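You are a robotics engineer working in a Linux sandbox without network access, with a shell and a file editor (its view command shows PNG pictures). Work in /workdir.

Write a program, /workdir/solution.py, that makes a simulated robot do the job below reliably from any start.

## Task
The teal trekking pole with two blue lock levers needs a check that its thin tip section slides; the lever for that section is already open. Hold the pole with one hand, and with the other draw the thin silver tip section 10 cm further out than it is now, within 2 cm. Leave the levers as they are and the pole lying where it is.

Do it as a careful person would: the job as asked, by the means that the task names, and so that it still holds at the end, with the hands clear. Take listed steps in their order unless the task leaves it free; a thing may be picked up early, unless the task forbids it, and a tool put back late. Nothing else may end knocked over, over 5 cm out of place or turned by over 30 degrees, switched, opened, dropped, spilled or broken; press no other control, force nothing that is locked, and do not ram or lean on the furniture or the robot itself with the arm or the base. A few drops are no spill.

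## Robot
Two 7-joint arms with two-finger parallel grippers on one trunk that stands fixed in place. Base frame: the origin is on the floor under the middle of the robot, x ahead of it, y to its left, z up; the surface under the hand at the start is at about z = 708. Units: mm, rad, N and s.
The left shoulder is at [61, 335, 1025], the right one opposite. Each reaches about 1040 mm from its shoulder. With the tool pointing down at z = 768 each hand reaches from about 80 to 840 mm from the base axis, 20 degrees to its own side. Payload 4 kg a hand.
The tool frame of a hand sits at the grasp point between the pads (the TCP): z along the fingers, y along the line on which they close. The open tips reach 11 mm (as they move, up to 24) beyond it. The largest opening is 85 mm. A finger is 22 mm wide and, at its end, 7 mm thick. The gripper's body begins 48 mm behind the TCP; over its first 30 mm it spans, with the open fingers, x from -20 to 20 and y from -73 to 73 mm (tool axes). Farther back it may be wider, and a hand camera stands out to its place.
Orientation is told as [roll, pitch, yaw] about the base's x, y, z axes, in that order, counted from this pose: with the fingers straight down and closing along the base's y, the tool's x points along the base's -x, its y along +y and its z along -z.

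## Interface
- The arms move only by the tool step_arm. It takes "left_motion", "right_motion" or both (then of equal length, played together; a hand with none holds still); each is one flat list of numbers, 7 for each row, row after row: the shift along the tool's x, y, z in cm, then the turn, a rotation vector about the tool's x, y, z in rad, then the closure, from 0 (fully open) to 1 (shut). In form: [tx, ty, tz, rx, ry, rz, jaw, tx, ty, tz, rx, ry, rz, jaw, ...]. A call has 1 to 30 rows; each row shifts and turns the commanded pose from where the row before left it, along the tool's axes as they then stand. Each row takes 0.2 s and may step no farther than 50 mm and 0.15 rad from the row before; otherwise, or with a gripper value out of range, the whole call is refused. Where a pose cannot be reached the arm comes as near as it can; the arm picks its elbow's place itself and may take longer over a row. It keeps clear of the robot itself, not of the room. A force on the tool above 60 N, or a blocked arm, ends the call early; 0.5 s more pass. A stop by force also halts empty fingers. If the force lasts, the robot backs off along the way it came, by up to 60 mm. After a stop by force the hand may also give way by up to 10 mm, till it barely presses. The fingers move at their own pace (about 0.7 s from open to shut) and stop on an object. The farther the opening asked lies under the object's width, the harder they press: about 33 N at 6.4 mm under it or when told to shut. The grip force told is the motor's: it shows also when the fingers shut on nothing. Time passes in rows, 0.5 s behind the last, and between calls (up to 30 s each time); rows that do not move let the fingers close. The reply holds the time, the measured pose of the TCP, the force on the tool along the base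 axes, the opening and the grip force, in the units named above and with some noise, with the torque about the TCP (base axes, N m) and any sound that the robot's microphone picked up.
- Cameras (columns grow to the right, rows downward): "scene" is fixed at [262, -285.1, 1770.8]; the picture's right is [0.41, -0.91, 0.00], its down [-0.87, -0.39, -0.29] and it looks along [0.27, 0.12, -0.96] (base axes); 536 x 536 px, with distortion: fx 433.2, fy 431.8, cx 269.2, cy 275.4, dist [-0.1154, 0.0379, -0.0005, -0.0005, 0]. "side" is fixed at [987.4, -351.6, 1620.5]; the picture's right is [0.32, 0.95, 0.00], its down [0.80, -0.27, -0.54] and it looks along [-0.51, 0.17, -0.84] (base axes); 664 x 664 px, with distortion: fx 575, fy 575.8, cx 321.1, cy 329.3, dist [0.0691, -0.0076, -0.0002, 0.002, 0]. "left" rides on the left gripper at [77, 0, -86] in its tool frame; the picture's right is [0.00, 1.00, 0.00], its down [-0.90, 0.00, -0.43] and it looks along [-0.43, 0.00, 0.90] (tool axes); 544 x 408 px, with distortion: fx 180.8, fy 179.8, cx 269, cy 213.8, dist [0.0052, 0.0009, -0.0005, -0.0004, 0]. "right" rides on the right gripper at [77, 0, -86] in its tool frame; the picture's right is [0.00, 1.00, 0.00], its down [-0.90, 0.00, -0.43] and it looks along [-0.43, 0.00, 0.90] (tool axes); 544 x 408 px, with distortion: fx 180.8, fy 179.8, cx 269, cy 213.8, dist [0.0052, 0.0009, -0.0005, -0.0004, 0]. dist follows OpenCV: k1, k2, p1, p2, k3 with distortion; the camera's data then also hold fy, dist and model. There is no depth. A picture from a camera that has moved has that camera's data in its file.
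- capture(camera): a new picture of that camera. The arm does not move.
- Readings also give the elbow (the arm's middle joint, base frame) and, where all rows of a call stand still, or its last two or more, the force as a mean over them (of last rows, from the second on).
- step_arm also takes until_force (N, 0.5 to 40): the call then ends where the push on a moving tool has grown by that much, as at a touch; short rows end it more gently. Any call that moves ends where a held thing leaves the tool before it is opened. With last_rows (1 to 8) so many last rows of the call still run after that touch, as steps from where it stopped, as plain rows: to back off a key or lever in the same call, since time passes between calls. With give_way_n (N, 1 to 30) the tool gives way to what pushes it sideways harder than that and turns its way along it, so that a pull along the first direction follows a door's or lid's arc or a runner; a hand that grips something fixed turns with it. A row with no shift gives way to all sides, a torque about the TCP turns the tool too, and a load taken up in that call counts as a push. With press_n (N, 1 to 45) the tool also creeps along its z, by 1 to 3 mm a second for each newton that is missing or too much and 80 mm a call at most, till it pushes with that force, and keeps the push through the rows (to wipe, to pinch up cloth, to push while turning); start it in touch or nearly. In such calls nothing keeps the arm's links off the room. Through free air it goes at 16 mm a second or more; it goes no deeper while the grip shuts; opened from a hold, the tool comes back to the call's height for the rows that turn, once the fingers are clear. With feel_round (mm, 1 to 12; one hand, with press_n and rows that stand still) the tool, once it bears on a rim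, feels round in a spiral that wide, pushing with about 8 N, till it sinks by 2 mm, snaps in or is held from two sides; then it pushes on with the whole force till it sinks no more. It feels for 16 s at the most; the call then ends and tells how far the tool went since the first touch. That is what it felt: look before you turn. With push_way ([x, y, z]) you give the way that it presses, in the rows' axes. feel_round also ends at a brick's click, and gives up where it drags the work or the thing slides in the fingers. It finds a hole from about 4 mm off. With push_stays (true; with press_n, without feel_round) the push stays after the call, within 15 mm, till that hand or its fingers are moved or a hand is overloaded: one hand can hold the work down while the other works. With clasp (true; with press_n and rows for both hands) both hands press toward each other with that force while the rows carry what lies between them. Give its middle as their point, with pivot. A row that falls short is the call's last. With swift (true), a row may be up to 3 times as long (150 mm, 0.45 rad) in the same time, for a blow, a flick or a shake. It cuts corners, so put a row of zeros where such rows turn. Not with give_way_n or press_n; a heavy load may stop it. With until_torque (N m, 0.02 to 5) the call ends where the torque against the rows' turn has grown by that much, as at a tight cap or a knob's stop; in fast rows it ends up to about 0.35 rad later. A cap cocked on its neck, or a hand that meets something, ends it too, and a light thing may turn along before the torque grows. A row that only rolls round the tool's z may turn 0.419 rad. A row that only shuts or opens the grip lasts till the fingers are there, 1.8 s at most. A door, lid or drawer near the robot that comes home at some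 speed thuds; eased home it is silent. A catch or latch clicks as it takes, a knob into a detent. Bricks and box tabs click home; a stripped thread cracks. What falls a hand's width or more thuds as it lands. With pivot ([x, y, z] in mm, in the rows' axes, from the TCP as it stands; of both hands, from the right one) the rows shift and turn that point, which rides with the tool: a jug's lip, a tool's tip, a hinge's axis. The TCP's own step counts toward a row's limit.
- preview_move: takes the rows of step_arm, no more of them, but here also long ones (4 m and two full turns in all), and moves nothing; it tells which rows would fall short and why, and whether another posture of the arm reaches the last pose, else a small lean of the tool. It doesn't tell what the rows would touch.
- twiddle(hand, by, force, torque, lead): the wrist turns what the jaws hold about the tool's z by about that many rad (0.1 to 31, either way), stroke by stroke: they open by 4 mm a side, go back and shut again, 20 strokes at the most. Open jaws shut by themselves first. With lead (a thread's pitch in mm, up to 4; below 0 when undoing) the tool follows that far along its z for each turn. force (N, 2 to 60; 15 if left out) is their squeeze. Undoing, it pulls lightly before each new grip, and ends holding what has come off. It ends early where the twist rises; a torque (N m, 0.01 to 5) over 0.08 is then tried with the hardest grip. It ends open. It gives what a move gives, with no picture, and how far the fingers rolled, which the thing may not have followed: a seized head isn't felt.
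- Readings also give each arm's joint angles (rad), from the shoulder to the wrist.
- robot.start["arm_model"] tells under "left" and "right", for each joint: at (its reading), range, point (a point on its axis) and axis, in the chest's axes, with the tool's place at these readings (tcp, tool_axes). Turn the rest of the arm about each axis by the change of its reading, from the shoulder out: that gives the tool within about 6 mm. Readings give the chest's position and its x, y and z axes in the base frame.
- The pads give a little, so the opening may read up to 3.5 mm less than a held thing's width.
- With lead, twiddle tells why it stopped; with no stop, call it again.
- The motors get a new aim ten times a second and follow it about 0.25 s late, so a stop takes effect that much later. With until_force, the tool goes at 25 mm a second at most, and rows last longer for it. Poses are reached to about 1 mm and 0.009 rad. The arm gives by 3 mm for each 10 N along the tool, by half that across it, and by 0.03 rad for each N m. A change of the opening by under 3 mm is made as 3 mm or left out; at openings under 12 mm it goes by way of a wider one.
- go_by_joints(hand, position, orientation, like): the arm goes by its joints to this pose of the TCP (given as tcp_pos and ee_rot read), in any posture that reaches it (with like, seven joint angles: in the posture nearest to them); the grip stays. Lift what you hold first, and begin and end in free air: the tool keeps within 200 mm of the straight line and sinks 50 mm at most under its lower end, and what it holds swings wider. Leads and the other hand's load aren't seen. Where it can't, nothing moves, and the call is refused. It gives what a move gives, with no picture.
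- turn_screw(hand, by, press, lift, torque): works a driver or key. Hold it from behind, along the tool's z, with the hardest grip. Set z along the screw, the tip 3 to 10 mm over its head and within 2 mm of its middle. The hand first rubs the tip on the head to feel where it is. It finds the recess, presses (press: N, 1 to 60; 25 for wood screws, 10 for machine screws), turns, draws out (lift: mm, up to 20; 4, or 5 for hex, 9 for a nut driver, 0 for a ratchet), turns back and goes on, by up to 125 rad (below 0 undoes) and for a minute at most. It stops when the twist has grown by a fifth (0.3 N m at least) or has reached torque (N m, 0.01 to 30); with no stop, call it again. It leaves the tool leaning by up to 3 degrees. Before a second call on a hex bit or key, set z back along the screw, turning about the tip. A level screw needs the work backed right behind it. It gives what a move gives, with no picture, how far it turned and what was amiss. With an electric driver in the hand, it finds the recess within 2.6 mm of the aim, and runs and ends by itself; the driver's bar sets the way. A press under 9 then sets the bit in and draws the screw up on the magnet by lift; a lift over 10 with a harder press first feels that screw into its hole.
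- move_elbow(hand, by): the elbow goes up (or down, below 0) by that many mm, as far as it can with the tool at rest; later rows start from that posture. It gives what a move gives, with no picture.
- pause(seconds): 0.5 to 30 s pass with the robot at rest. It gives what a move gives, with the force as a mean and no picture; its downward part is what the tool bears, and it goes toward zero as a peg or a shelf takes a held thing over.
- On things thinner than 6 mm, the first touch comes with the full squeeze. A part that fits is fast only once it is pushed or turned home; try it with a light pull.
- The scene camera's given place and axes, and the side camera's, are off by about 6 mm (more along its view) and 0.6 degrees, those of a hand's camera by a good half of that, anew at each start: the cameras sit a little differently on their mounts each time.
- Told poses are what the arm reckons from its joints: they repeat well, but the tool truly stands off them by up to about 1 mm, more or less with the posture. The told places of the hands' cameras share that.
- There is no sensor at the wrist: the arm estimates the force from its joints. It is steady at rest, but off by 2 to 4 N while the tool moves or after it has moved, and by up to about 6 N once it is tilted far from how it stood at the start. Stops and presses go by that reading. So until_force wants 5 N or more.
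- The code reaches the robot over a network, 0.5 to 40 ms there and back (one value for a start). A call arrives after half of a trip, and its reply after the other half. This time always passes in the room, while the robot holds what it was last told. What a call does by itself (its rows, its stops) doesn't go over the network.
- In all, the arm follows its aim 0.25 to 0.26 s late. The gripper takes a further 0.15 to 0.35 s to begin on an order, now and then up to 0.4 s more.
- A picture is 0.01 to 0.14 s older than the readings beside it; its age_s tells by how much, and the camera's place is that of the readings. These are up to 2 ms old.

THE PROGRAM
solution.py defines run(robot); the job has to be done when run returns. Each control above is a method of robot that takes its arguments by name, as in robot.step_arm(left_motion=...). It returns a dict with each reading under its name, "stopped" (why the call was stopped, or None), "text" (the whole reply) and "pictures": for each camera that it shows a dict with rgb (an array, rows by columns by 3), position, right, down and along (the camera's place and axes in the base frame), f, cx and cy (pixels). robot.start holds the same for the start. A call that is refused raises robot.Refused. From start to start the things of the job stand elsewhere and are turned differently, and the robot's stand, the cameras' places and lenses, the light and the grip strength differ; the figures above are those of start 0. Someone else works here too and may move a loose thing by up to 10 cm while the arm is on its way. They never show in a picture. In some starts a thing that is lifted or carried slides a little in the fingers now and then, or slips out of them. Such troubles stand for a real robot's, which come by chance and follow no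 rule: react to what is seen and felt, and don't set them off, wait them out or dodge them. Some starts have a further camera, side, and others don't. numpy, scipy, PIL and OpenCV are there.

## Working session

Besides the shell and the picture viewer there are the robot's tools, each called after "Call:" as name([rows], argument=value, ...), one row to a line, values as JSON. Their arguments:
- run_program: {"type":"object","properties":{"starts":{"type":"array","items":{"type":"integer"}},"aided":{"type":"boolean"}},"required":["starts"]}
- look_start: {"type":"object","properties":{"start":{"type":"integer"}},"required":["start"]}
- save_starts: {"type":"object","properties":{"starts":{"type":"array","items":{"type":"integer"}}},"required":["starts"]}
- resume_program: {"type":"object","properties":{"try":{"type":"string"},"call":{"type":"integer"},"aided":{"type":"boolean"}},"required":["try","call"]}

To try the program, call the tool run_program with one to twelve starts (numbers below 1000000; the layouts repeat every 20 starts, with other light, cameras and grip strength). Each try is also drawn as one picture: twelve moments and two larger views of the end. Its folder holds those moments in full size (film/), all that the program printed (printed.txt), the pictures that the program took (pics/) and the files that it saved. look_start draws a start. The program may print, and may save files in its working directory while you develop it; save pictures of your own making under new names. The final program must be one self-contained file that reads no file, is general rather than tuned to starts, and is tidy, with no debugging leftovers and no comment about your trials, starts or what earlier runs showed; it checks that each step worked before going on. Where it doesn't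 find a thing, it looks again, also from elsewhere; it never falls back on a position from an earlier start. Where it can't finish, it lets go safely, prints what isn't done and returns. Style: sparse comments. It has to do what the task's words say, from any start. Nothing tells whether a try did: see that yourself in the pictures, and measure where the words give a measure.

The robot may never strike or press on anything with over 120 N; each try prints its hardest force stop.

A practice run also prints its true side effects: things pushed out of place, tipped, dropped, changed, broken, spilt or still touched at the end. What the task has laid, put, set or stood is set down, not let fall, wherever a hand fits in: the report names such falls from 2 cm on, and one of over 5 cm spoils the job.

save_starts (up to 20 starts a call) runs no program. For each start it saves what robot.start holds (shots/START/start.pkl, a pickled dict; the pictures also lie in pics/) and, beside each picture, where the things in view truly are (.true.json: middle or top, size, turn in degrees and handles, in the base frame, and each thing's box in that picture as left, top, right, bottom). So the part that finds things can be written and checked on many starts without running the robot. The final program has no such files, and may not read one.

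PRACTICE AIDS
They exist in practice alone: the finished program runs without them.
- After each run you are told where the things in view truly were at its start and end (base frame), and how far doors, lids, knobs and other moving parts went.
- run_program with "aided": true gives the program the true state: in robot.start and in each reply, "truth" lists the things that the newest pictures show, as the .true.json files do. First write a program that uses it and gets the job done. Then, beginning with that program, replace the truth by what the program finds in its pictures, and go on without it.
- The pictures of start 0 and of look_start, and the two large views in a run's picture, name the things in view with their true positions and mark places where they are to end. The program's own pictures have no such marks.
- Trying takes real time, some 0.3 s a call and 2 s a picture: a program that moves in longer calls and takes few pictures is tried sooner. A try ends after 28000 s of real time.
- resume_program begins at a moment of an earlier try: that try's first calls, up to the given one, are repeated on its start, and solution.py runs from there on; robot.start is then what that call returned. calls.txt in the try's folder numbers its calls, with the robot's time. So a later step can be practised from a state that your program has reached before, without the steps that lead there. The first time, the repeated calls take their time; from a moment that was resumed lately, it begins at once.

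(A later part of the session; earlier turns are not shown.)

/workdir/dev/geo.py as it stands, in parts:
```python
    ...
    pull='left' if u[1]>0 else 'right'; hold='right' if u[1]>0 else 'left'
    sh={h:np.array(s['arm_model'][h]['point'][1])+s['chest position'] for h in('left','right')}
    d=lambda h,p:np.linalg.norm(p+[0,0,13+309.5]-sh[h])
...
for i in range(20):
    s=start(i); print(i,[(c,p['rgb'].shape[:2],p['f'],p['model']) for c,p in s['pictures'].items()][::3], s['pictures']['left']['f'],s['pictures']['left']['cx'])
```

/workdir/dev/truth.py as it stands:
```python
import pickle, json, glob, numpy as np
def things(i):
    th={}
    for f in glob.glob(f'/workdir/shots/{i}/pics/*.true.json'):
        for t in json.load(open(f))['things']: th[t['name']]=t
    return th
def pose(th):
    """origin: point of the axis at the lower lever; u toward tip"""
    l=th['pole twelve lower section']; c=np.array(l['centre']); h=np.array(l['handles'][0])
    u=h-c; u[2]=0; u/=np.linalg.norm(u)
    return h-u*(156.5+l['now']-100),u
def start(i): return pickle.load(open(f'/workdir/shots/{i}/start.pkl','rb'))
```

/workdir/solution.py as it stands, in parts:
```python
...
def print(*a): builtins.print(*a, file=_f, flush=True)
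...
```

```bash
cd /workdir; for i in 2 13 18; do echo == $i; grep -E "^plan" runs/003_start$i/trace.txt; grep -vE "^plan" runs/003_start$i/trace.txt | sed -n '25,33p' | cut -c1-190; done; grep -h "stopped [^N]" runs/003*/trace.txt | cut -c1-100; cat > dev/strips.py <<'E'
import sys,pickle,cv2,numpy as np
ims=[]
for d in sys.argv[2:]:
    log=pickle.load(open(d+'/log.pkl','rb'))
    row=[]
    for tag in sys.argv[1].split(','):
        es=[e for e in log if e[0]==tag and e[1] in('left','right')]
        l=[t for t in log[-1][2]['truth'] if t['name']=='pole twelve lower section'][0] if isinstance(log[-1][2]['truth'],list) else None
        pull='left' if l['axis'][1]>0 else 'right'
        e=[e for e in es if e[1]==pull][-1]
        im=e[2]['rgb'][:,170:370,::-1].copy(); cv2.putText(im,d.split('start')[1]+tag,(5,20),0,0.5,(255,0,255),1); row.append(im)
    ims.append(np.hstack(row))
while len(ims)%2: ims.append(ims[0]*0)
cv2.imwrite('dev/s.png',np.vstack([np.hstack(ims[k:k+2]) for k in range(0,len(ims),2)]))
E
python3 dev/strips.py hover,ahead,after,afterahead runs/003_start*
```

```text
== 2
plan right [ 3.0000e-02 -2.0000e+02 -5.0000e-02  0.0000e+00  7.0445e+02] -1
plan left [ 7.8000e-01  6.0000e+01 -1.6000e-01 -1.0000e-01  7.0496e+02] -1
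t 21.9 stopped None pics []
   left [764.8, 224.8, 737.5]  [-0.11, -0.155, 1.297] F [1.7, 1.4, 0.6] w 14.4 37.9 [ 0.11  1.22 -0.31  0.82  0.51  1.05  1.41] [453.2, 293.9, 1170.8]
   right [690.9, -23.9, 734.1]  [-0.005, -0.058, 1.277] F [-1.2, 1.7, 0.4] w 17.8 37.8 [ 0.58  1.25  0.47  0.74 -0.53  1.19 -2.09] [399.9, -116.9, 1153.0]
t 25.9 stopped None pics []
   left [793.4, 317.8, 737.2] [-0.2 -2.6  0. ] [-0.1, -0.154, 1.29] F [-0.2, -2.7, -1.2] w 14.4 37.7 [-0.02  1.28 -0.33  0.68  0.49  1.11  1.6 ] [462.0, 345.0, 1148.2]
   right [691.0, -22.4, 734.3]  [-0.007, -0.058, 1.278] F [0.8, 3.3, -0.2] w 17.8 38.0 [ 0.58  1.25  0.47  0.74 -0.53  1.19 -2.09] [398.9, -116.0, 1152.9]
t 27.2 stopped None pics []
   left [793.4, 320.1, 737.0]  [-0.107, -0.159, 1.291] F [-0.5, 1.2, -0.1] w 42.2 0.1 [-0.03  1.27 -0.32  0.7   0.5   1.09  1.6 ] [461.1, 346.2, 1151.0]
   right [691.4, -24.6, 734.2]  [-0.005, -0.058, 1.276] F [-0.8, -0.3, 0.7] w 17.8 37.7 [ 0.57  1.25  0.47  0.74 -0.53  1.19 -2.09] [399.9, -117.1, 1153.0]
== 13
plan left [   0.   -200.      0.      0.    591.63] -1
plan right [  0.    70.     0.     0.   658.84] -1
t 22.2 stopped None pics []
   left [605.7, 150.1, 733.6]  [-0.002, 0.004, -1.326] F [-0.4, 0.4, 0.6] w 17.6 23.5 [ 0.54  1.    0.42  1.37 -0.46  0.87 -1.8 ] [369.1, 152.0, 1249.0]
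   right [670.7, -113.7, 733.8]  [0.0, -0.003, -1.328] F [-0.2, -1.7, 0.1] w 13.6 23.4 [ 0.31  1.13 -0.08  0.99  0.09  1.03  1.42] [423.9, -220.0, 1206.1]
t 26.1 stopped None pics []
   left [605.6, 148.4, 733.9]  [0.0, 0.002, -1.33] F [0.8, -0.8, -0.2] w 17.6 23.8 [ 0.54  1.    0.42  1.37 -0.46  0.87 -1.8 ] [368.0, 152.0, 1249.2]
   right [693.0, -207.6, 733.4] [-1.2  2.5 -0.6] [-0.001, 0.0, -1.33] F [-0.3, 1.4, -0.4] w 14.1 24.0 [ 0.15  1.12 -0.1   1.01  0.11  1.02  1.56] [435.9, -280.0, 1208.0]
t 27.3 stopped None pics []
   left [605.5, 149.8, 733.7]  [-0.002, 0.002, -1.328] F [-1.3, 0.8, -0.9] w 17.6 24.4 [ 0.54  1.    0.42  1.37 -0.46  0.87 -1.8 ] [368.0, 152.0, 1249.2]
   right [693.7, -209.5, 733.7]  [-0.001, 0.0, -1.33] F [-0.7, -0.5, -0.7] w 43.1 0.0 [ 0.14  1.12 -0.1   1.    0.11  1.02  1.57] [435.9, -280.0, 1208.0]
== 18
plan right [   0.  -200.     0.     0.   418.9] -1
plan left [ 4.1600e+00  8.0000e+01  3.1000e-01 -2.6000e-01  7.0469e+02] -1
t 18.1 stopped None pics []
   left [497.2, -344.1, 739.8]  [-0.274, 0.305, 0.96] F [-0.2, -3.3, 1.8] w 14.8 31.0 [ 0.96  1.28  0.15  0.69 -0.44  0.85  1.43] [295.2, 2.0, 1144.2]
   right [356.3, -594.2, 733.5]  [0.0, 0.0, 1.04] F [-0.2, -2.1, 0.5] w 17.7 30.5 [-0.73  0.74  0.    2.03  0.    0.37 -1.37] [267.0, -523.0, 1336.1]
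t 22.2 stopped None pics []
   left [544.6, -260.6, 739.4] [-3.1 -3.  -0.6] [-0.272, 0.311, 0.962] F [-2.3, -6.6, -2.2] w 14.8 30.7 [ 0.81  1.19  0.06  0.91 -0.44  0.76  1.63] [334.0, 52.0, 1182.0]
   right [356.6, -592.9, 733.6]  [0.002, 0.0, 1.042] F [-0.5, 0.6, 0.4] w 17.7 30.7 [-0.73  0.74 -0.    2.03  0.    0.37 -1.37] [267.0, -523.0, 1336.1]
t 23.6 stopped None pics []
   left [546.7, -258.2, 738.6]  [-0.274, 0.302, 0.953] F [0.2, -2.5, -2.0] w 42.0 0.0 [ 0.8   1.19  0.06  0.91 -0.44  0.76  1.63] [334.9, 52.0, 1180.9]
   right [356.3, -594.2, 733.7]  [0.003, 0.0, 1.04] F [1.3, -1.9, -0.9] w 17.7 30.6 [-0.73  0.74  0.    2.03  0.    0.38 -1.37] [267.0, -523.0, 1336.1]
t 16.2 stopped stopped in row 12 (left hand): the force on the tool changed by as much as was asked;
t 11.5 stopped stopped in row 10 (right hand): the force on the tool changed by as much as was asked
t 16.3 stopped stopped in row 12 (right hand): the force on the tool changed by as much as was asked
t 16.3 stopped stopped in row 11 (left hand): the force on the tool changed by as much as was asked;
t 12.2 stopped stopped in row 12 (left hand): the force on the tool changed by as much as was asked;
t 15.7 stopped stopped in row 11 (right hand): the force on the tool changed by as much as was asked
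```

View /workdir/dev/s.png

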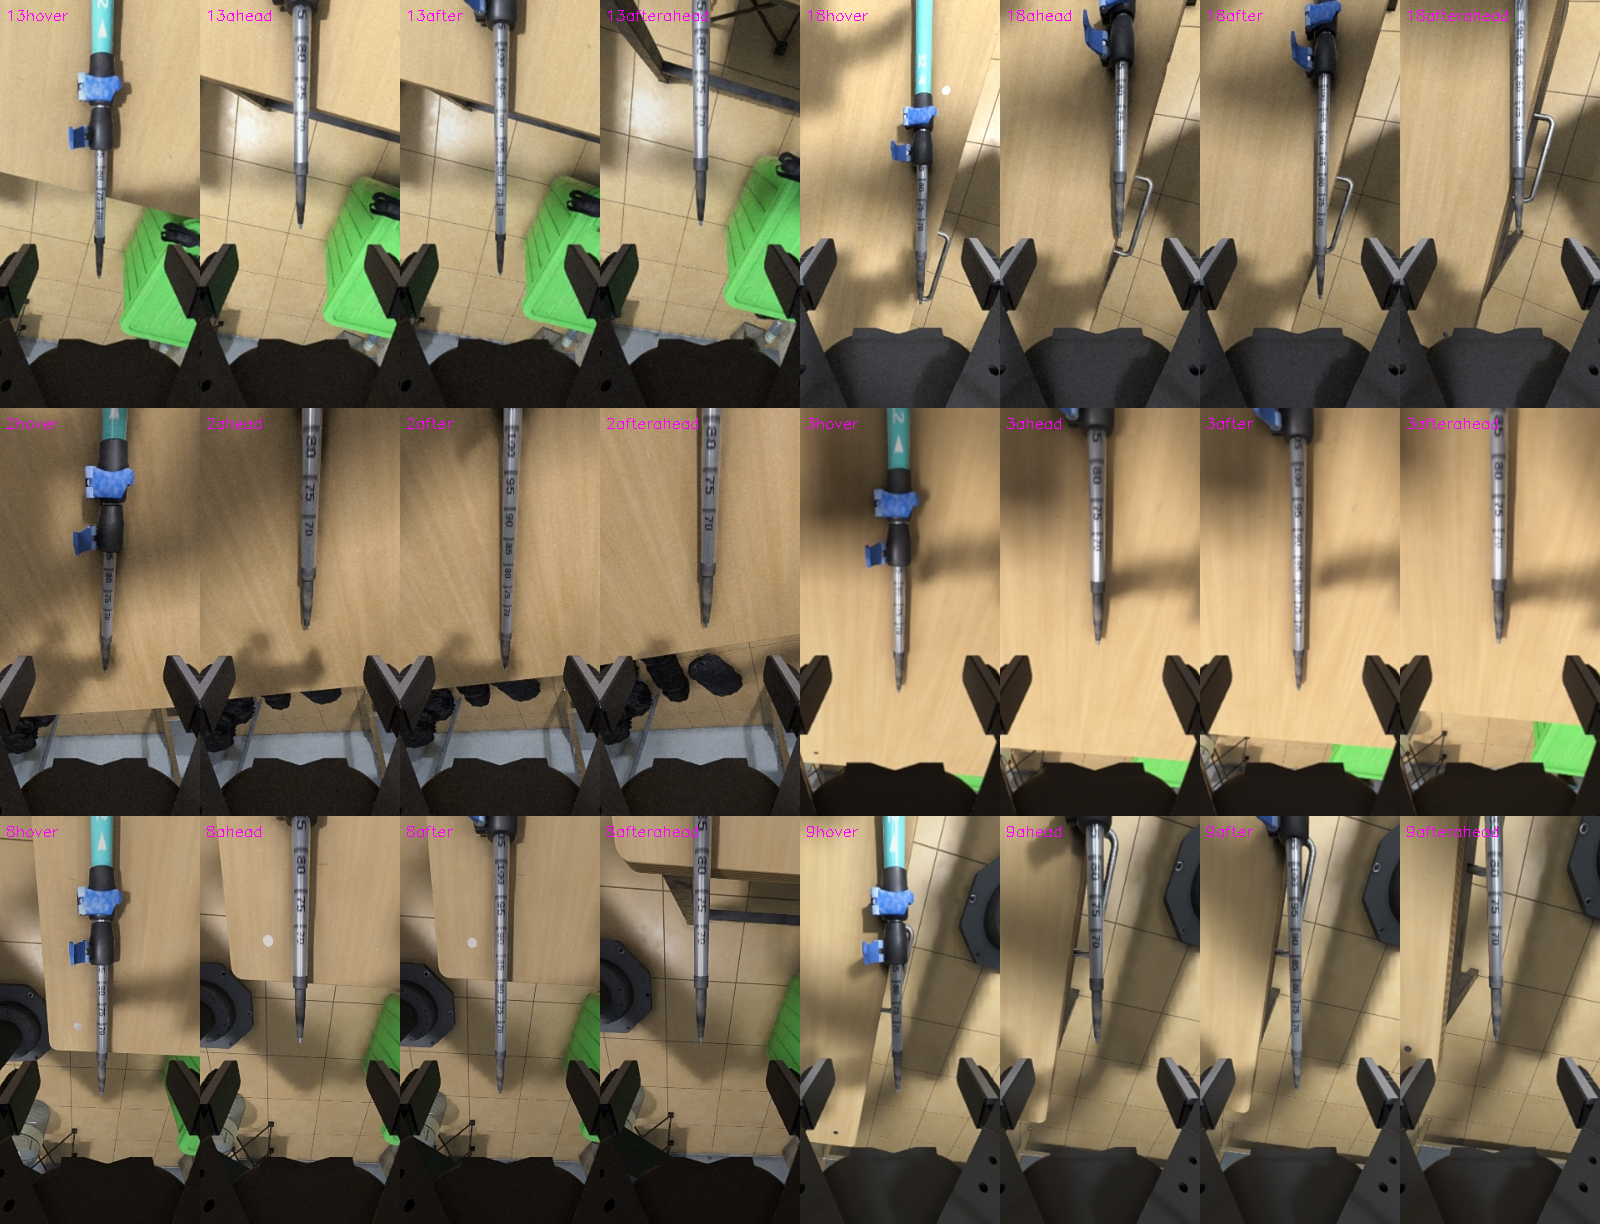

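```bash
cd /workdir; cat > dev/stats.py <<'E'
import sys; sys.path.insert(0,'dev')
from truth import *
import cv2,glob
np.set_printoptions(precision=2,suppress=True,linewidth=200)
def project(pic,P):
    d=P-pic['position']; z=d@pic['along']; x=d@pic['right']/z; y=d@pic['down']/z
    k1,k2,p1,p2,k3=pic['dist']; r=x*x+y*y; g=1+r*(k1+r*(k2+r*k3))
    return pic['cx']+pic['f']*(x*g+2*p1*x*y+p2*(r+2*x*x)), pic['cy']+pic['fy']*(y*g+p1*(r+2*y*y)+2*p2*x*y)
def strip(pic,o,u,s0,s1,w,dz=0,res=1.):
    v=np.cross([0,0,1],u); t,s=np.meshgrid(np.arange(-w,w+1,res),np.arange(s0,s1,res),indexing='ij')
    x,y=project(pic,o+s[...,None]*u+t[...,None]*v+[0,0,dz])
    return cv2.remap(pic['rgb'],x.astype('f4'),y.astype('f4'),cv2.INTER_LINEAR)
if __name__=='__main__':
    T=[];B=[]
    for i in range(20):
        s=start(i); o,u=pose(things(i)); o[2]=721
        for c,p in s['pictures'].items():
            h=cv2.cvtColor(strip(p,o,u,-300,-90,18).astype('f4')/255,cv2.COLOR_RGB2HSV).reshape(-1,3)
            m=(h[:,0]>130)&(h[:,0]<200)&(h[:,1]>0.2)&(h[:,2]>0.25)
            if m.sum()>1000: T.append(np.percentile(h[m],[10,50,90],axis=0).T.ravel())
            h=cv2.cvtColor(strip(p,o,u,-65,-15,25,14).astype('f4')/255,cv2.COLOR_RGB2HSV).reshape(-1,3)
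            m=(h[:,0]>195)&(h[:,0]<260)&(h[:,1]>0.25)&(h[:,2]>0.2)
            if m.sum()>100: B.append(np.r_[np.percentile(h[m],[10,50,90],axis=0).T.ravel(),m.sum()])
    for A in (T,B): print(len(A)); print(np.percentile(A,[0,10,50,90,100],axis=0))
    rows=[]
    for d in sorted(glob.glob('runs/003_start*'))[:6]:
        log=pickle.load(open(d+'/log.pkl','rb')); i=int(d.split('start')[1]); o,u=pose(things(i)); o[2]=721
        pull,hold=('left','right') if u[1]>0 else ('right','left')
        g=lambda tag,c:[e for e in log if e[0]==tag and e[1]==c][-1][2]
        a=strip(g('hover',hold),o,u,-400,0,30,0,.5); b=strip(g('hover',pull),o,u,-150,250,30,0,.5)
        rows.append(np.hstack([a,b]))
    im=np.vstack(rows)[:,:,::-1].copy()
    for k in range(0,1600,100):
        cv2.line(im,(k,0),(k,im.shape[0]),(255,0,255),1); cv2.putText(im,str(-400+k//2 if k<800 else -150+(k-800)//2),(k+2,12),0,.4,(0,0,255))
    cv2.imwrite('dev/s.png',im)
E
python3 dev/stats.py
```

```text
79
[[156.74 174.71 177.6    0.22   0.28   0.34   0.33   0.49   0.73]
 [161.25 176.79 179.26   0.24   0.32   0.4    0.39   0.63   0.8 ]
 [169.23 180.79 183.61   0.26   0.39   0.45   0.52   0.78   0.95]
 [174.56 183.33 186.45   0.29   0.45   0.51   0.73   0.94   1.  ]
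 [178.24 187.33 189.07   0.3    0.51   0.56   0.85   0.99   1.  ]]
76
[[ 207.84  213.8   218.72    0.28    0.4     0.5     0.24    0.39    0.45  321.  ]
 [ 213.32  216.52  221.12    0.3     0.43    0.54    0.26    0.5     0.58  623.5 ]
 [ 217.71  219.46  222.77    0.32    0.51    0.6     0.33    0.74    0.89  746.5 ]
 [ 220.46  221.64  225.      0.36    0.56    0.66    0.43    0.93    1.    913.5 ]
 [ 222.5   223.56  228.      0.4     0.6     0.68    0.59    0.96    1.   1209.  ]]
```

View /workdir/dev/s.png

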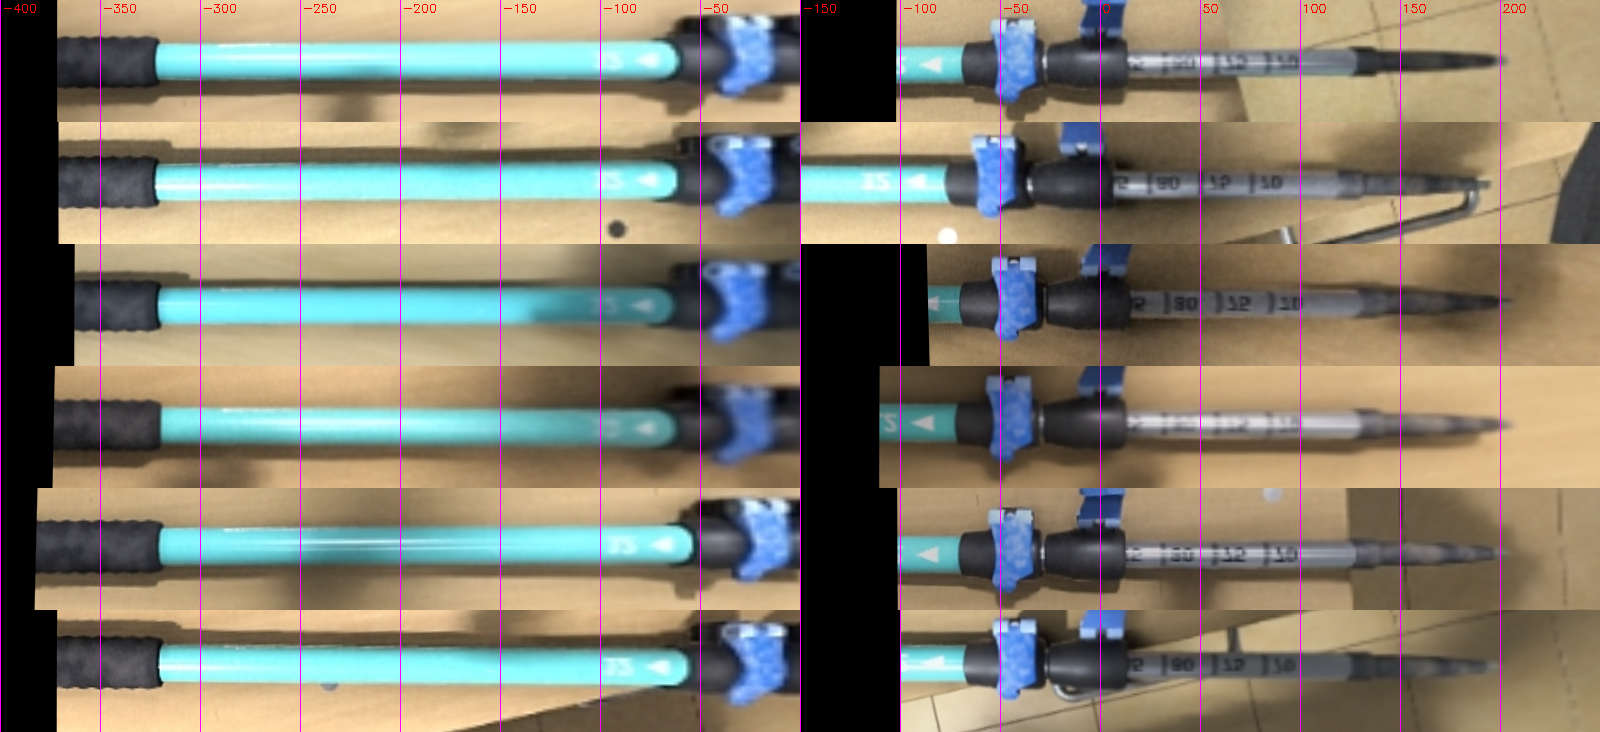

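```bash
cd /workdir; cp solution.py dev/aided.py; cat > solution.py <<'E'
"""Hold the teal trekking pole with one hand and draw its tip section 10 cm further out with the other."""
import itertools

import cv2
import numpy as np
from scipy.ndimage import gaussian_filter1d
from scipy.spatial.transform import Rotation

DRAW = 100.0
DRAW_AIM = 6.0
DRAW_TOLERANCE = 20.0
BENCH_GUESS = 708.0

# The pole, in mm. Places along it count from the open lever toward the tip.
AXIS_HEIGHT = 13.0
SHAFT_LENGTH = 252.0
SHAFT_WIDTH = 18.0
TUBE_WIDTH = 14.0
SHUT_LEVER = -41.0
LEVER_RISE = 15.0
CLAMPS = (-75, 10)
TIP_SECTION = (20, 210)
HOLD_SPOTS = (-200, -220, -180, -240, -260, -280)
PULL_SPOTS = (75, 65, 85, 55, 95)

# The robot, in mm.
HANDS = ("left", "right")
FULL_OPENING = 85.0
WRIST_TO_TCP = 310.0
EASY_REACH = 695.0
HOVER = 110.0
LOOKOUTS = ((480, 450, 1020), (600, 200, 1000), (330, 650, 1000), (380, 220, 1050))

UP = np.array([0.0, 0.0, 1.0])
FINGERS_DOWN = np.diag([-1.0, 1.0, -1.0])


class Unfinished(Exception):
    pass


def turn(rotvec):
    return Rotation.from_rotvec(rotvec).as_matrix()


def rotvec(matrix):
    return Rotation.from_matrix(matrix).as_rotvec()


def heading(v):
    return np.arctan2(v[1], v[0])


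def wrap(angle):
    return (angle + np.pi) % (2 * np.pi) - np.pi


class Line:
    """A level axis; s runs along it, t across it and h up."""

    def __init__(self, origin, way):
        self.origin = np.array(origin, float)
        self.way = np.array([way[0], way[1], 0.0]) / np.hypot(way[0], way[1])
        self.across = np.cross(UP, self.way)

    def at(self, s=0.0, t=0.0, h=0.0):
        return self.origin + np.multiply.outer(s, self.way) + np.multiply.outer(t, self.across) + h * UP

    def shifted(self, s=0.0, t=0.0, h=0.0):
        return Line(self.at(s, t, h), self.way)

    def along(self, point):
        return (point - self.origin) @ self.way

    def gap(self, other):
        return max(np.linalg.norm((self.at(s) - other.at(s))[:2]) for s in (-250, 100))


# ---- Vision ----

def lens(pic):
    matrix = np.array([[pic["f"], 0, pic["cx"]], [0, pic.get("fy", pic["f"]), pic["cy"]], [0, 0, 1.0]])
    axes = np.array([pic["right"], pic["down"], pic["along"]], float)
    return matrix, np.array(pic.get("dist", np.zeros(5)), float), axes


def on_level(pic, pixels, z):
    matrix, dist, axes = lens(pic)
    flat = cv2.undistortPoints(pixels.astype(float).reshape(-1, 1, 2), matrix, dist).reshape(-1, 2)
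    rays = np.column_stack([flat, np.ones(len(flat))]) @ axes
    rays = rays[rays[:, 2] < -0.2]
    return pic["position"] + rays * ((z - pic["position"][2]) / rays[:, 2:])


def strip(pic, line, span, half_width, h=0.0):
    """The picture laid flat round a line at 1 px per mm (rows t, columns s), and which pixels it shows."""
    matrix, dist, axes = lens(pic)
    s, t = np.meshgrid(np.arange(span[0], span[1] + 1.0), np.arange(-half_width, half_width + 1.0))
    local = (line.at(s, t, h) - pic["position"]) @ axes.T
    x, y = (local[..., k] / np.maximum(local[..., 2], 1.0) for k in (0, 1))
    r2 = x * x + y * y
    radial = 1 + r2 * (dist[0] + r2 * (dist[1] + r2 * dist[4]))
    col = matrix[0, 2] + matrix[0, 0] * (x * radial + 2 * dist[2] * x * y + dist[3] * (r2 + 2 * x * x))
    row = matrix[1, 2] + matrix[1, 1] * (y * radial + 2 * dist[3] * x * y + dist[2] * (r2 + 2 * y * y))
    rows, cols = pic["rgb"].shape[:2]
    shown = (col >= 0) & (col <= cols - 1) & (row >= 0) & (row <= rows - 1)
    shown &= (np.abs(x) < 0.8 * cols / matrix[0, 0]) & (np.abs(y) < 0.8 * rows / matrix[1, 1])
    if pic["camera"] in HANDS:
        shown &= y < 0.6  # the palm fills the picture below this
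    rgb = cv2.remap(pic["rgb"], np.where(shown, col, -9).astype("f4"), np.where(shown, row, -9).astype("f4"),
                    cv2.INTER_LINEAR)
    return rgb, shown


def has_colour(rgb, name):
    low, high, saturation = {"teal": (150, 196, 0.2), "blue": (206, 240, 0.36), "wood": (15, 62, 0.12)}[name]
    hsv = cv2.cvtColor(rgb.astype("f4") / 255, cv2.COLOR_RGB2HSV)
    return (hsv[..., 0] > low) & (hsv[..., 0] < high) & (hsv[..., 1] > saturation) & (hsv[..., 2] > 0.16)


def fit_shaft(pic, line, span):
    """Centre a line on the teal shaft. Gives the line and the places s where teal shows, or None."""
    for _ in range(2):
        rgb, shown = strip(pic, line, span, 24)
        teal = has_colour(rgb, "teal")
        low, high = teal.argmax(0), len(teal) - 1 - teal[::-1].argmax(0)
        good = (teal.sum(0) >= 7) & (high - low < 32) & shown[14:-14].all(0)
        if good.sum() < 40:
            return None
        good &= np.abs(high - low - np.median((high - low)[good])) <= 5
        s, t = np.flatnonzero(good) + span[0], (low + high)[good] / 2 - 24
        if len(s) < 40:
            return None
        weight = np.ones(len(s))
        for _ in range(5):
            slope, offset = np.polyfit(s, t, 1, w=weight)
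            weight = 1 / np.hypot(1, t - offset - slope * s)
        line = Line(line.at(0, offset), line.way + slope * line.across)
    return line, s


def find_lever(pic, line, span):
    """Place s of the first blue lever that lies on top of the line, or None."""
    width = has_colour(strip(pic, line, span, 12, LEVER_RISE)[0], "blue").sum(0)
    blue = np.flatnonzero(width >= 6)
    if len(blue) < 6:
        return None
    blue = blue[blue < blue[2] + 26]
    if width[blue].sum() < 70:
        return None
    return span[0] + np.average(blue, weights=width[blue])


def sight_pole(pic, z):
    """Best (score, pole) in one picture: a teal shaft that lies alone and has a blue lever past its end."""
    teal = cv2.morphologyEx(has_colour(pic["rgb"], "teal").astype("u1"), cv2.MORPH_CLOSE, np.ones((3, 3), "u1"))
    _, labels, stats, _ = cv2.connectedComponentsWithStats(teal)
    sightings = []
    for label in 1 + np.argsort(-stats[1:, cv2.CC_STAT_AREA])[:12]:
        points = on_level(pic, np.argwhere(labels == label)[:, ::-1], z)
        if len(points) < 25:
            continue
        spread, ways = np.linalg.eigh(np.cov(points[:, :2].T))
        if spread[0] > 12 ** 2 or not 11 ** 2 < spread[1] < 130 ** 2:
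            continue
        fit = fit_shaft(pic, Line(points.mean(0), ways[:, 1]), (-260, 260))
        if fit is None:
            continue
        for sign in (1, -1):
            line, teal_at = Line(fit[0].origin, sign * fit[0].way), sign * fit[1]
            first, last = int(teal_at.min()), int(teal_at.max())
            lever = find_lever(pic, line, (last, int(max(last + 70, first + SHAFT_LENGTH + 50))))
            if lever is None or last - first > 1.3 * SHAFT_LENGTH:
                continue
            beside = has_colour(strip(pic, line, (first, last), 45)[0], "wood")[:, teal_at - first]
            alone = (beside[:25].mean() + beside[-25:].mean()) / 2
            if alone > 0.4:
                sightings.append((alone * len(teal_at), line.shifted(lever - SHUT_LEVER)))
    return max(sightings, key=lambda sighting: sighting[0], default=None)


def find_pole(pics, z):
    """The pole as most pictures agree on it, its height triangulated; None if none shows it."""
    seen = [(pic, *sighting) for pic in pics if (sighting := sight_pole(pic, z))]
    if not seen:
        return None
    groups = [[b for b in seen if b[2].way @ a[2].way > 0.9 and b[2].gap(a[2]) < 150] for a in seen]
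    group = max(groups, key=lambda members: sum(member[1] for member in members))
    normal = np.outer(UP, UP) / 25 ** 2
    target = normal @ (z * UP)
    way = np.zeros(3)
    for pic, score, pole in group:
        ray = pole.at(-100) - pic["position"]
        distance = np.linalg.norm(ray)
        weight = (np.eye(3) - np.outer(ray, ray) / distance ** 2) / (4 + 0.008 * distance) ** 2
        normal, target, way = normal + weight, target + weight @ pic["position"], way + score ** 2 * pole.way
    return Line(np.linalg.solve(normal, target), way).shifted(100)


def find_tube(pic, pole):
    """How far the silver tube lies beside the pole's line (t), or None."""
    rgb, shown = strip(pic, pole, (25, 120), 32)
    rgb = rgb.astype("f4")
    tint = np.ptp(np.maximum(rgb, rgb[..., 2:]), axis=2) / (rgb.max(2) + 10)
    if shown.all(0).sum() < 40:
        return None
    profile = np.minimum(tint, 0.35)[:, shown.all(0)].mean(1)
    ridge = np.convolve(profile, np.r_[np.full(5, 0.1), np.full(13, -1 / 13), np.full(5, 0.1)], "valid")
    if ridge.max() < 0.06:
        return None
    return ridge.argmax() - (len(ridge) - 1) / 2


def texture(pic, pole, span, half_width, h):
    rgb, shown = strip(pic, pole, span, half_width, h)
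    shown = shown[..., None].astype("f4")
    level = np.log(rgb.astype("f4") + 25) * shown
    trend = gaussian_filter1d(level, 10, axis=1) / np.maximum(gaussian_filter1d(shown, 10, axis=1), 1e-3)
    return gaussian_filter1d((level - trend) * shown, 1.2, axis=1)


class Patch:
    """How a stretch of the pole looks, kept to tell later how far it has moved along the axis."""

    def __init__(self, pic, pole, span, half_width, h):
        self.span, self.half_width, self.h = span, half_width, h
        self.texture = texture(pic, pole, span, half_width, h)

    def likeness(self, pics, pole, shifts):
        span = (self.span[0] + shifts[0], self.span[1] + shifts[-1])
        views = [texture(pic, pole, span, self.half_width + 4, self.h) for pic in pics]
        return np.max([cv2.matchTemplate(view, self.texture, cv2.TM_CCORR_NORMED).max(0) for view in views], axis=0)

    def travel(self, pics, pole, low, high):
        """The shift at which the patch is found again, or None if no shift stands out."""
        shifts = np.arange(low, high + 1)
        likeness = self.likeness(pics, pole, shifts)
        best = shifts[likeness.argmax()]
        rival = likeness[np.abs(shifts - best) > 12].max()
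        return float(best) if likeness.max() > max(0.5, rival + 0.1) else None
E
cat > dev/t_start.py <<'E'
import sys,time; sys.path[:0]=['dev','.']
from truth import *
import solution as S
np.set_printoptions(precision=1,suppress=True,linewidth=200)
def err(p,o,u):
    T=S.Line(o,u); d=p.origin-o
    return '(%3.0f %3.0f %3.0f %4.1f)'%(d@T.way,d@T.across,d[2],np.degrees(S.wrap(S.heading(p.way)-S.heading(u))))
if __name__=='__main__':
  for i in range(20):
    s=start(i); o,u=pose(things(i)); o[2]=721; out=[]
    pics=[dict(p,camera=c) for c,p in s['pictures'].items()]
    for p in pics:
        r=S.sight_pole(p,721); out.append(p['camera'][:2]+(' %3.0f'%r[0]+err(r[1],o,u) if r else ' '*22))
    t=time.time(); f=S.find_pole(pics,721); t=time.time()-t
    print('%2d'%i,*out,'|',err(f,o,u),err(S.find_pole(pics,690),o,u),'%.1f'%t)
E
python3 dev/t_start.py
cat > dev/t_log.py <<'E'
import sys,glob; sys.path[:0]=['dev','.']
from truth import *
from t_start import err
import solution as S
for d in sorted(glob.glob('runs/003_start*')):
    log=pickle.load(open(d+'/log.pkl','rb')); i=int(d.split('start')[1]); o,u=pose(things(i)); o[2]=721; T=S.Line(o,u)
    pull,hold=('left','right') if u[1]>0 else ('right','left')
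    g=lambda tag,c:dict([e for e in log if e[0]==tag and e[1]==c][-1][2],camera=c)
    r=S.sight_pole(g('hover',hold),721); r2=S.sight_pole(g('hover',pull),721)
    print(i,'hold',round(r[0]),err(r[1],o,u),'pullcam',r2 and err(r2[1],o,u),'lever',S.find_lever(g('hover',pull),T,(-80,-10)),'tube',[S.find_tube(g(t,pull),T) for t in('hover','low','straddle','afterback')])
    tip=S.Patch(g('hover',pull),T,S.TIP_SECTION,4,5); body=S.Patch(g('hover',pull),T,S.CLAMPS,12,12)
    def rep(P,tags,lo,hi):
        sh=np.arange(lo,hi+1); L=P.likeness([g(t,pull) for t in tags],T,sh); b=sh[L.argmax()]; m=np.abs(sh-b)>12
        return '%s %d %.2f/%.2f@%d'%('+'.join(tags),b,L.max(),L[m].max(),sh[m][L[m].argmax()])
    print('    ',*[rep(tip,t,-40,180)+' |' for t in(['after'],['afterback'],['afterahead'],['ahead'],['low'])],rep(body,['afterback'],-60,60))
E
python3 dev/t_log.py
```

```text
 0 sc  70(  4   3   0 -0.3) ri 266(  2   2   0  0.1) le 199(  4   3   0  0.2) si 250( -4  -6   0 -0.4) | (  2   1  -3 -0.0) (  5   1  -6 -0.0) 0.1
 1 sc 261(  6 -10   0  0.3) ri 264(  1  -0   0  0.3) le 249( -1   4   0  0.1) si 255(  3   2   0  0.1) | (  1  -0   1  0.2) (  5  -1  -2  0.2) 0.1
 2 sc 263( -4   6   0  0.2) ri 160( -6   7   0  0.5) le                       si 255(  3  -1   0 -0.4) | ( -1   4  -4  0.0) (  1   3  -9  0.0) 0.1
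 3 sc 261(  1  -7   0 -0.4) ri 254( -3  -0   0 -0.6) le                       si 258(  2   1   0  0.3) | (  0  -3   2 -0.2) (  2  -2  -2 -0.2) 0.0
 4 sc 261( -4  12   0  1.1) ri 243(  3   1   0  0.2) le 258(  2   1   0  0.4) si 256( -3   2   0 -0.4) | (  2   3   2  0.3) (  6   3   0  0.3) 0.0
 5 sc 258( -7   2   0  0.1) ri 274(  4 -11   0 -0.2) le 230(  1  -2   0  0.3) si 255(  0  -1   0  0.2) | (  1  -3   3  0.1) (  6  -4  -0  0.0) 0.1
 6 sc 260( -9  -5   0 -0.2) ri 260(  2  -7   0 -0.6) le  98(  6   6   0  0.1) si 255(  1   5   0 -0.3) | ( -2  -1  -2 -0.3) (  1  -1  -5 -0.3) 0.1
 7 sc 256(  2  -6   0 -0.0) ri 258( -8   2   0  0.4) le 159(  2   2   0  1.3) si 256(  4   0   0 -0.1) | ( -3  -3  -5  0.2) (  2  -4  -7  0.2) 0.1
 8 sc 261( 14  -8   0 -0.4) ri 266( -3  -2   0 -0.1) le                       si 261( 10   4   0 -0.1) | (  7  -2   7 -0.2) (  8  -2   3 -0.2) 0.1
 9 sc 262(  4 -10   0  0.7) ri 259( -2   0   0  0.8) le 180( -1   2   0  0.9) si 239(  4   6   0  0.1) | (  0  -0   1  0.6) (  4  -1  -2  0.6) 0.1
10 sc 257(  2  13   0 -0.2) ri 247(  3   6   0  0.2) le 195(  6   6   0  0.0) si 245(  2   0   0 -0.2) | (  3   6  -2 -0.0) (  6   6  -5  0.0) 0.1
11 sc 247(  4   5   0  0.4) ri 268( -2   1   0  0.2) le 241(  1   1   0 -0.2) si 228( -4   7   0  1.8) | (  0   3   0  0.5) (  4   3  -3  0.4) 0.1
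12 sc 254( -3   4   0 -0.5) ri 260( -4   5   0 -0.0) le 261(  6   2   0  0.4) si 250( -4 -15   0 -0.8) | ( -2  -1  -5 -0.2) (  1  -1  -9 -0.2) 0.1
13 sc 223(  6  -0   0  0.2) ri 151(  0   1   0 -1.1) le 261(  0  -1   0 -0.4) si 240(  3   3   0  1.5) | (  2   1  -0  0.3) (  6   1  -1  0.2) 0.1
14 sc 256(-18 -12   0 -0.5) ri 187(  9  -3   0 -0.2) le                       si 253(  3   8   0  0.4) | ( -4  -3 -10 -0.1) ( -3  -3 -15 -0.1) 0.1
15 sc 264(  6  -3   0 -0.0) ri 259(  1   6   0  0.2) le 226(  3   4   0  0.7) si 250(  8  13   0 -0.3) | (  5   4   0  0.1) (  8   3  -3  0.1) 0.1
16 sc 258(  1  -6   0  0.5) ri 259(  5   1   0  0.4) le 256(  9  -4   0  0.4) si 259( -8   2   0 -1.2) | (  5  -3  -0  0.0) (  8  -3  -2  0.0) 0.1
17 sc  67(  0  -0   0 -2.4) ri 267(  5  -2   0 -0.1) le 175(  5   1   0  0.0) si 245( -5   1   0 -0.4) | (  4  -1   0 -0.2) (  8  -1  -2 -0.2) 0.1
18 sc 260( -2  10   0 -0.1) ri 245( -5   1   0 -0.1) le                       si 256(  7   1   0 -0.1) | ( -0   3  -2 -0.1) (  4   3  -7 -0.1) 0.1
19 sc 258( -0  -9   0 -0.2) ri 260( -2   3   0  0.2) le 217(  1   4   0  0.3) si 252( 10  -9   0 -0.1) | ( -1  -1  -6  0.0) (  2  -1  -9  0.0) 0.1
13 hold 262 ( -3  -0   0 -0.2) pullcam None lever -39.84407484407485 tube [np.float64(1.0), np.float64(1.0), np.float64(1.0), np.float64(2.0)]
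     after 95 0.94/0.29@-4 | afterback 96 0.86/0.38@47 | afterahead 95 0.82/0.25@1 | ahead 0 0.80/0.28@44 | low 0 0.75/0.19@89 | afterback 1 0.95/0.40@34
18 hold 262 ( -5  -2   0 -0.2) pullcam ( -5   1   0  0.4) lever -45.776 tube [np.float64(2.0), np.float64(1.0), np.float64(0.0), np.float64(0.0)]
     after 94 0.82/0.41@45 | afterback 94 0.69/0.49@-5 | afterahead 45 0.37/0.36@19 | ahead 0 0.59/0.31@132 | low 0 0.67/0.32@128 | afterback 0 0.93/0.40@-31
2 hold 257 ( -9   0   0 -0.1) pullcam None lever -41.22103004291846 tube [np.float64(0.0), np.float64(0.0), np.float64(-1.0), np.float64(-1.0)]
     after 95 0.89/0.50@44 | afterback 97 0.81/0.50@47 | afterahead 94 0.78/0.29@119 | ahead -2 0.76/0.33@154 | low 1 0.77/0.23@-25 | afterback 0 0.88/0.40@-33
3 hold 260 ( -7   0   0  0.1) pullcam None lever -42.68763557483731 tube [np.float64(-1.0), np.float64(-1.0), np.float64(-1.0), np.float64(-1.0)]
     after 98 0.94/0.27@48 | afterback 100 0.69/0.32@50 | afterahead 96 0.79/0.26@141 | ahead -3 0.79/0.29@43 | low 1 0.57/0.23@62 | afterback 0 0.95/0.39@35
8 hold 268 (  6  -3   0 -0.3) pullcam None lever -41.176220806794056 tube [np.float64(3.0), np.float64(3.0), np.float64(2.0), np.float64(2.0)]
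     after 98 0.86/0.40@-3 | afterback 99 0.79/0.44@49 | afterahead 98 0.76/0.29@142 | ahead -1 0.71/0.26@128 | low 0 0.71/0.23@-25 | afterback 0 0.95/0.40@33
9 hold 266 (  2  -1   0  0.5) pullcam None lever -39.17391304347826 tube [np.float64(-2.0), np.float64(-2.0), np.float64(-1.0), np.float64(-3.0)]
     after 98 0.87/0.43@48 | afterback 96 0.85/0.44@47 | afterahead 99 0.77/0.29@124 | ahead 1 0.75/0.29@89 | low -1 0.84/0.23@128 | afterback 0 0.96/0.39@32
```

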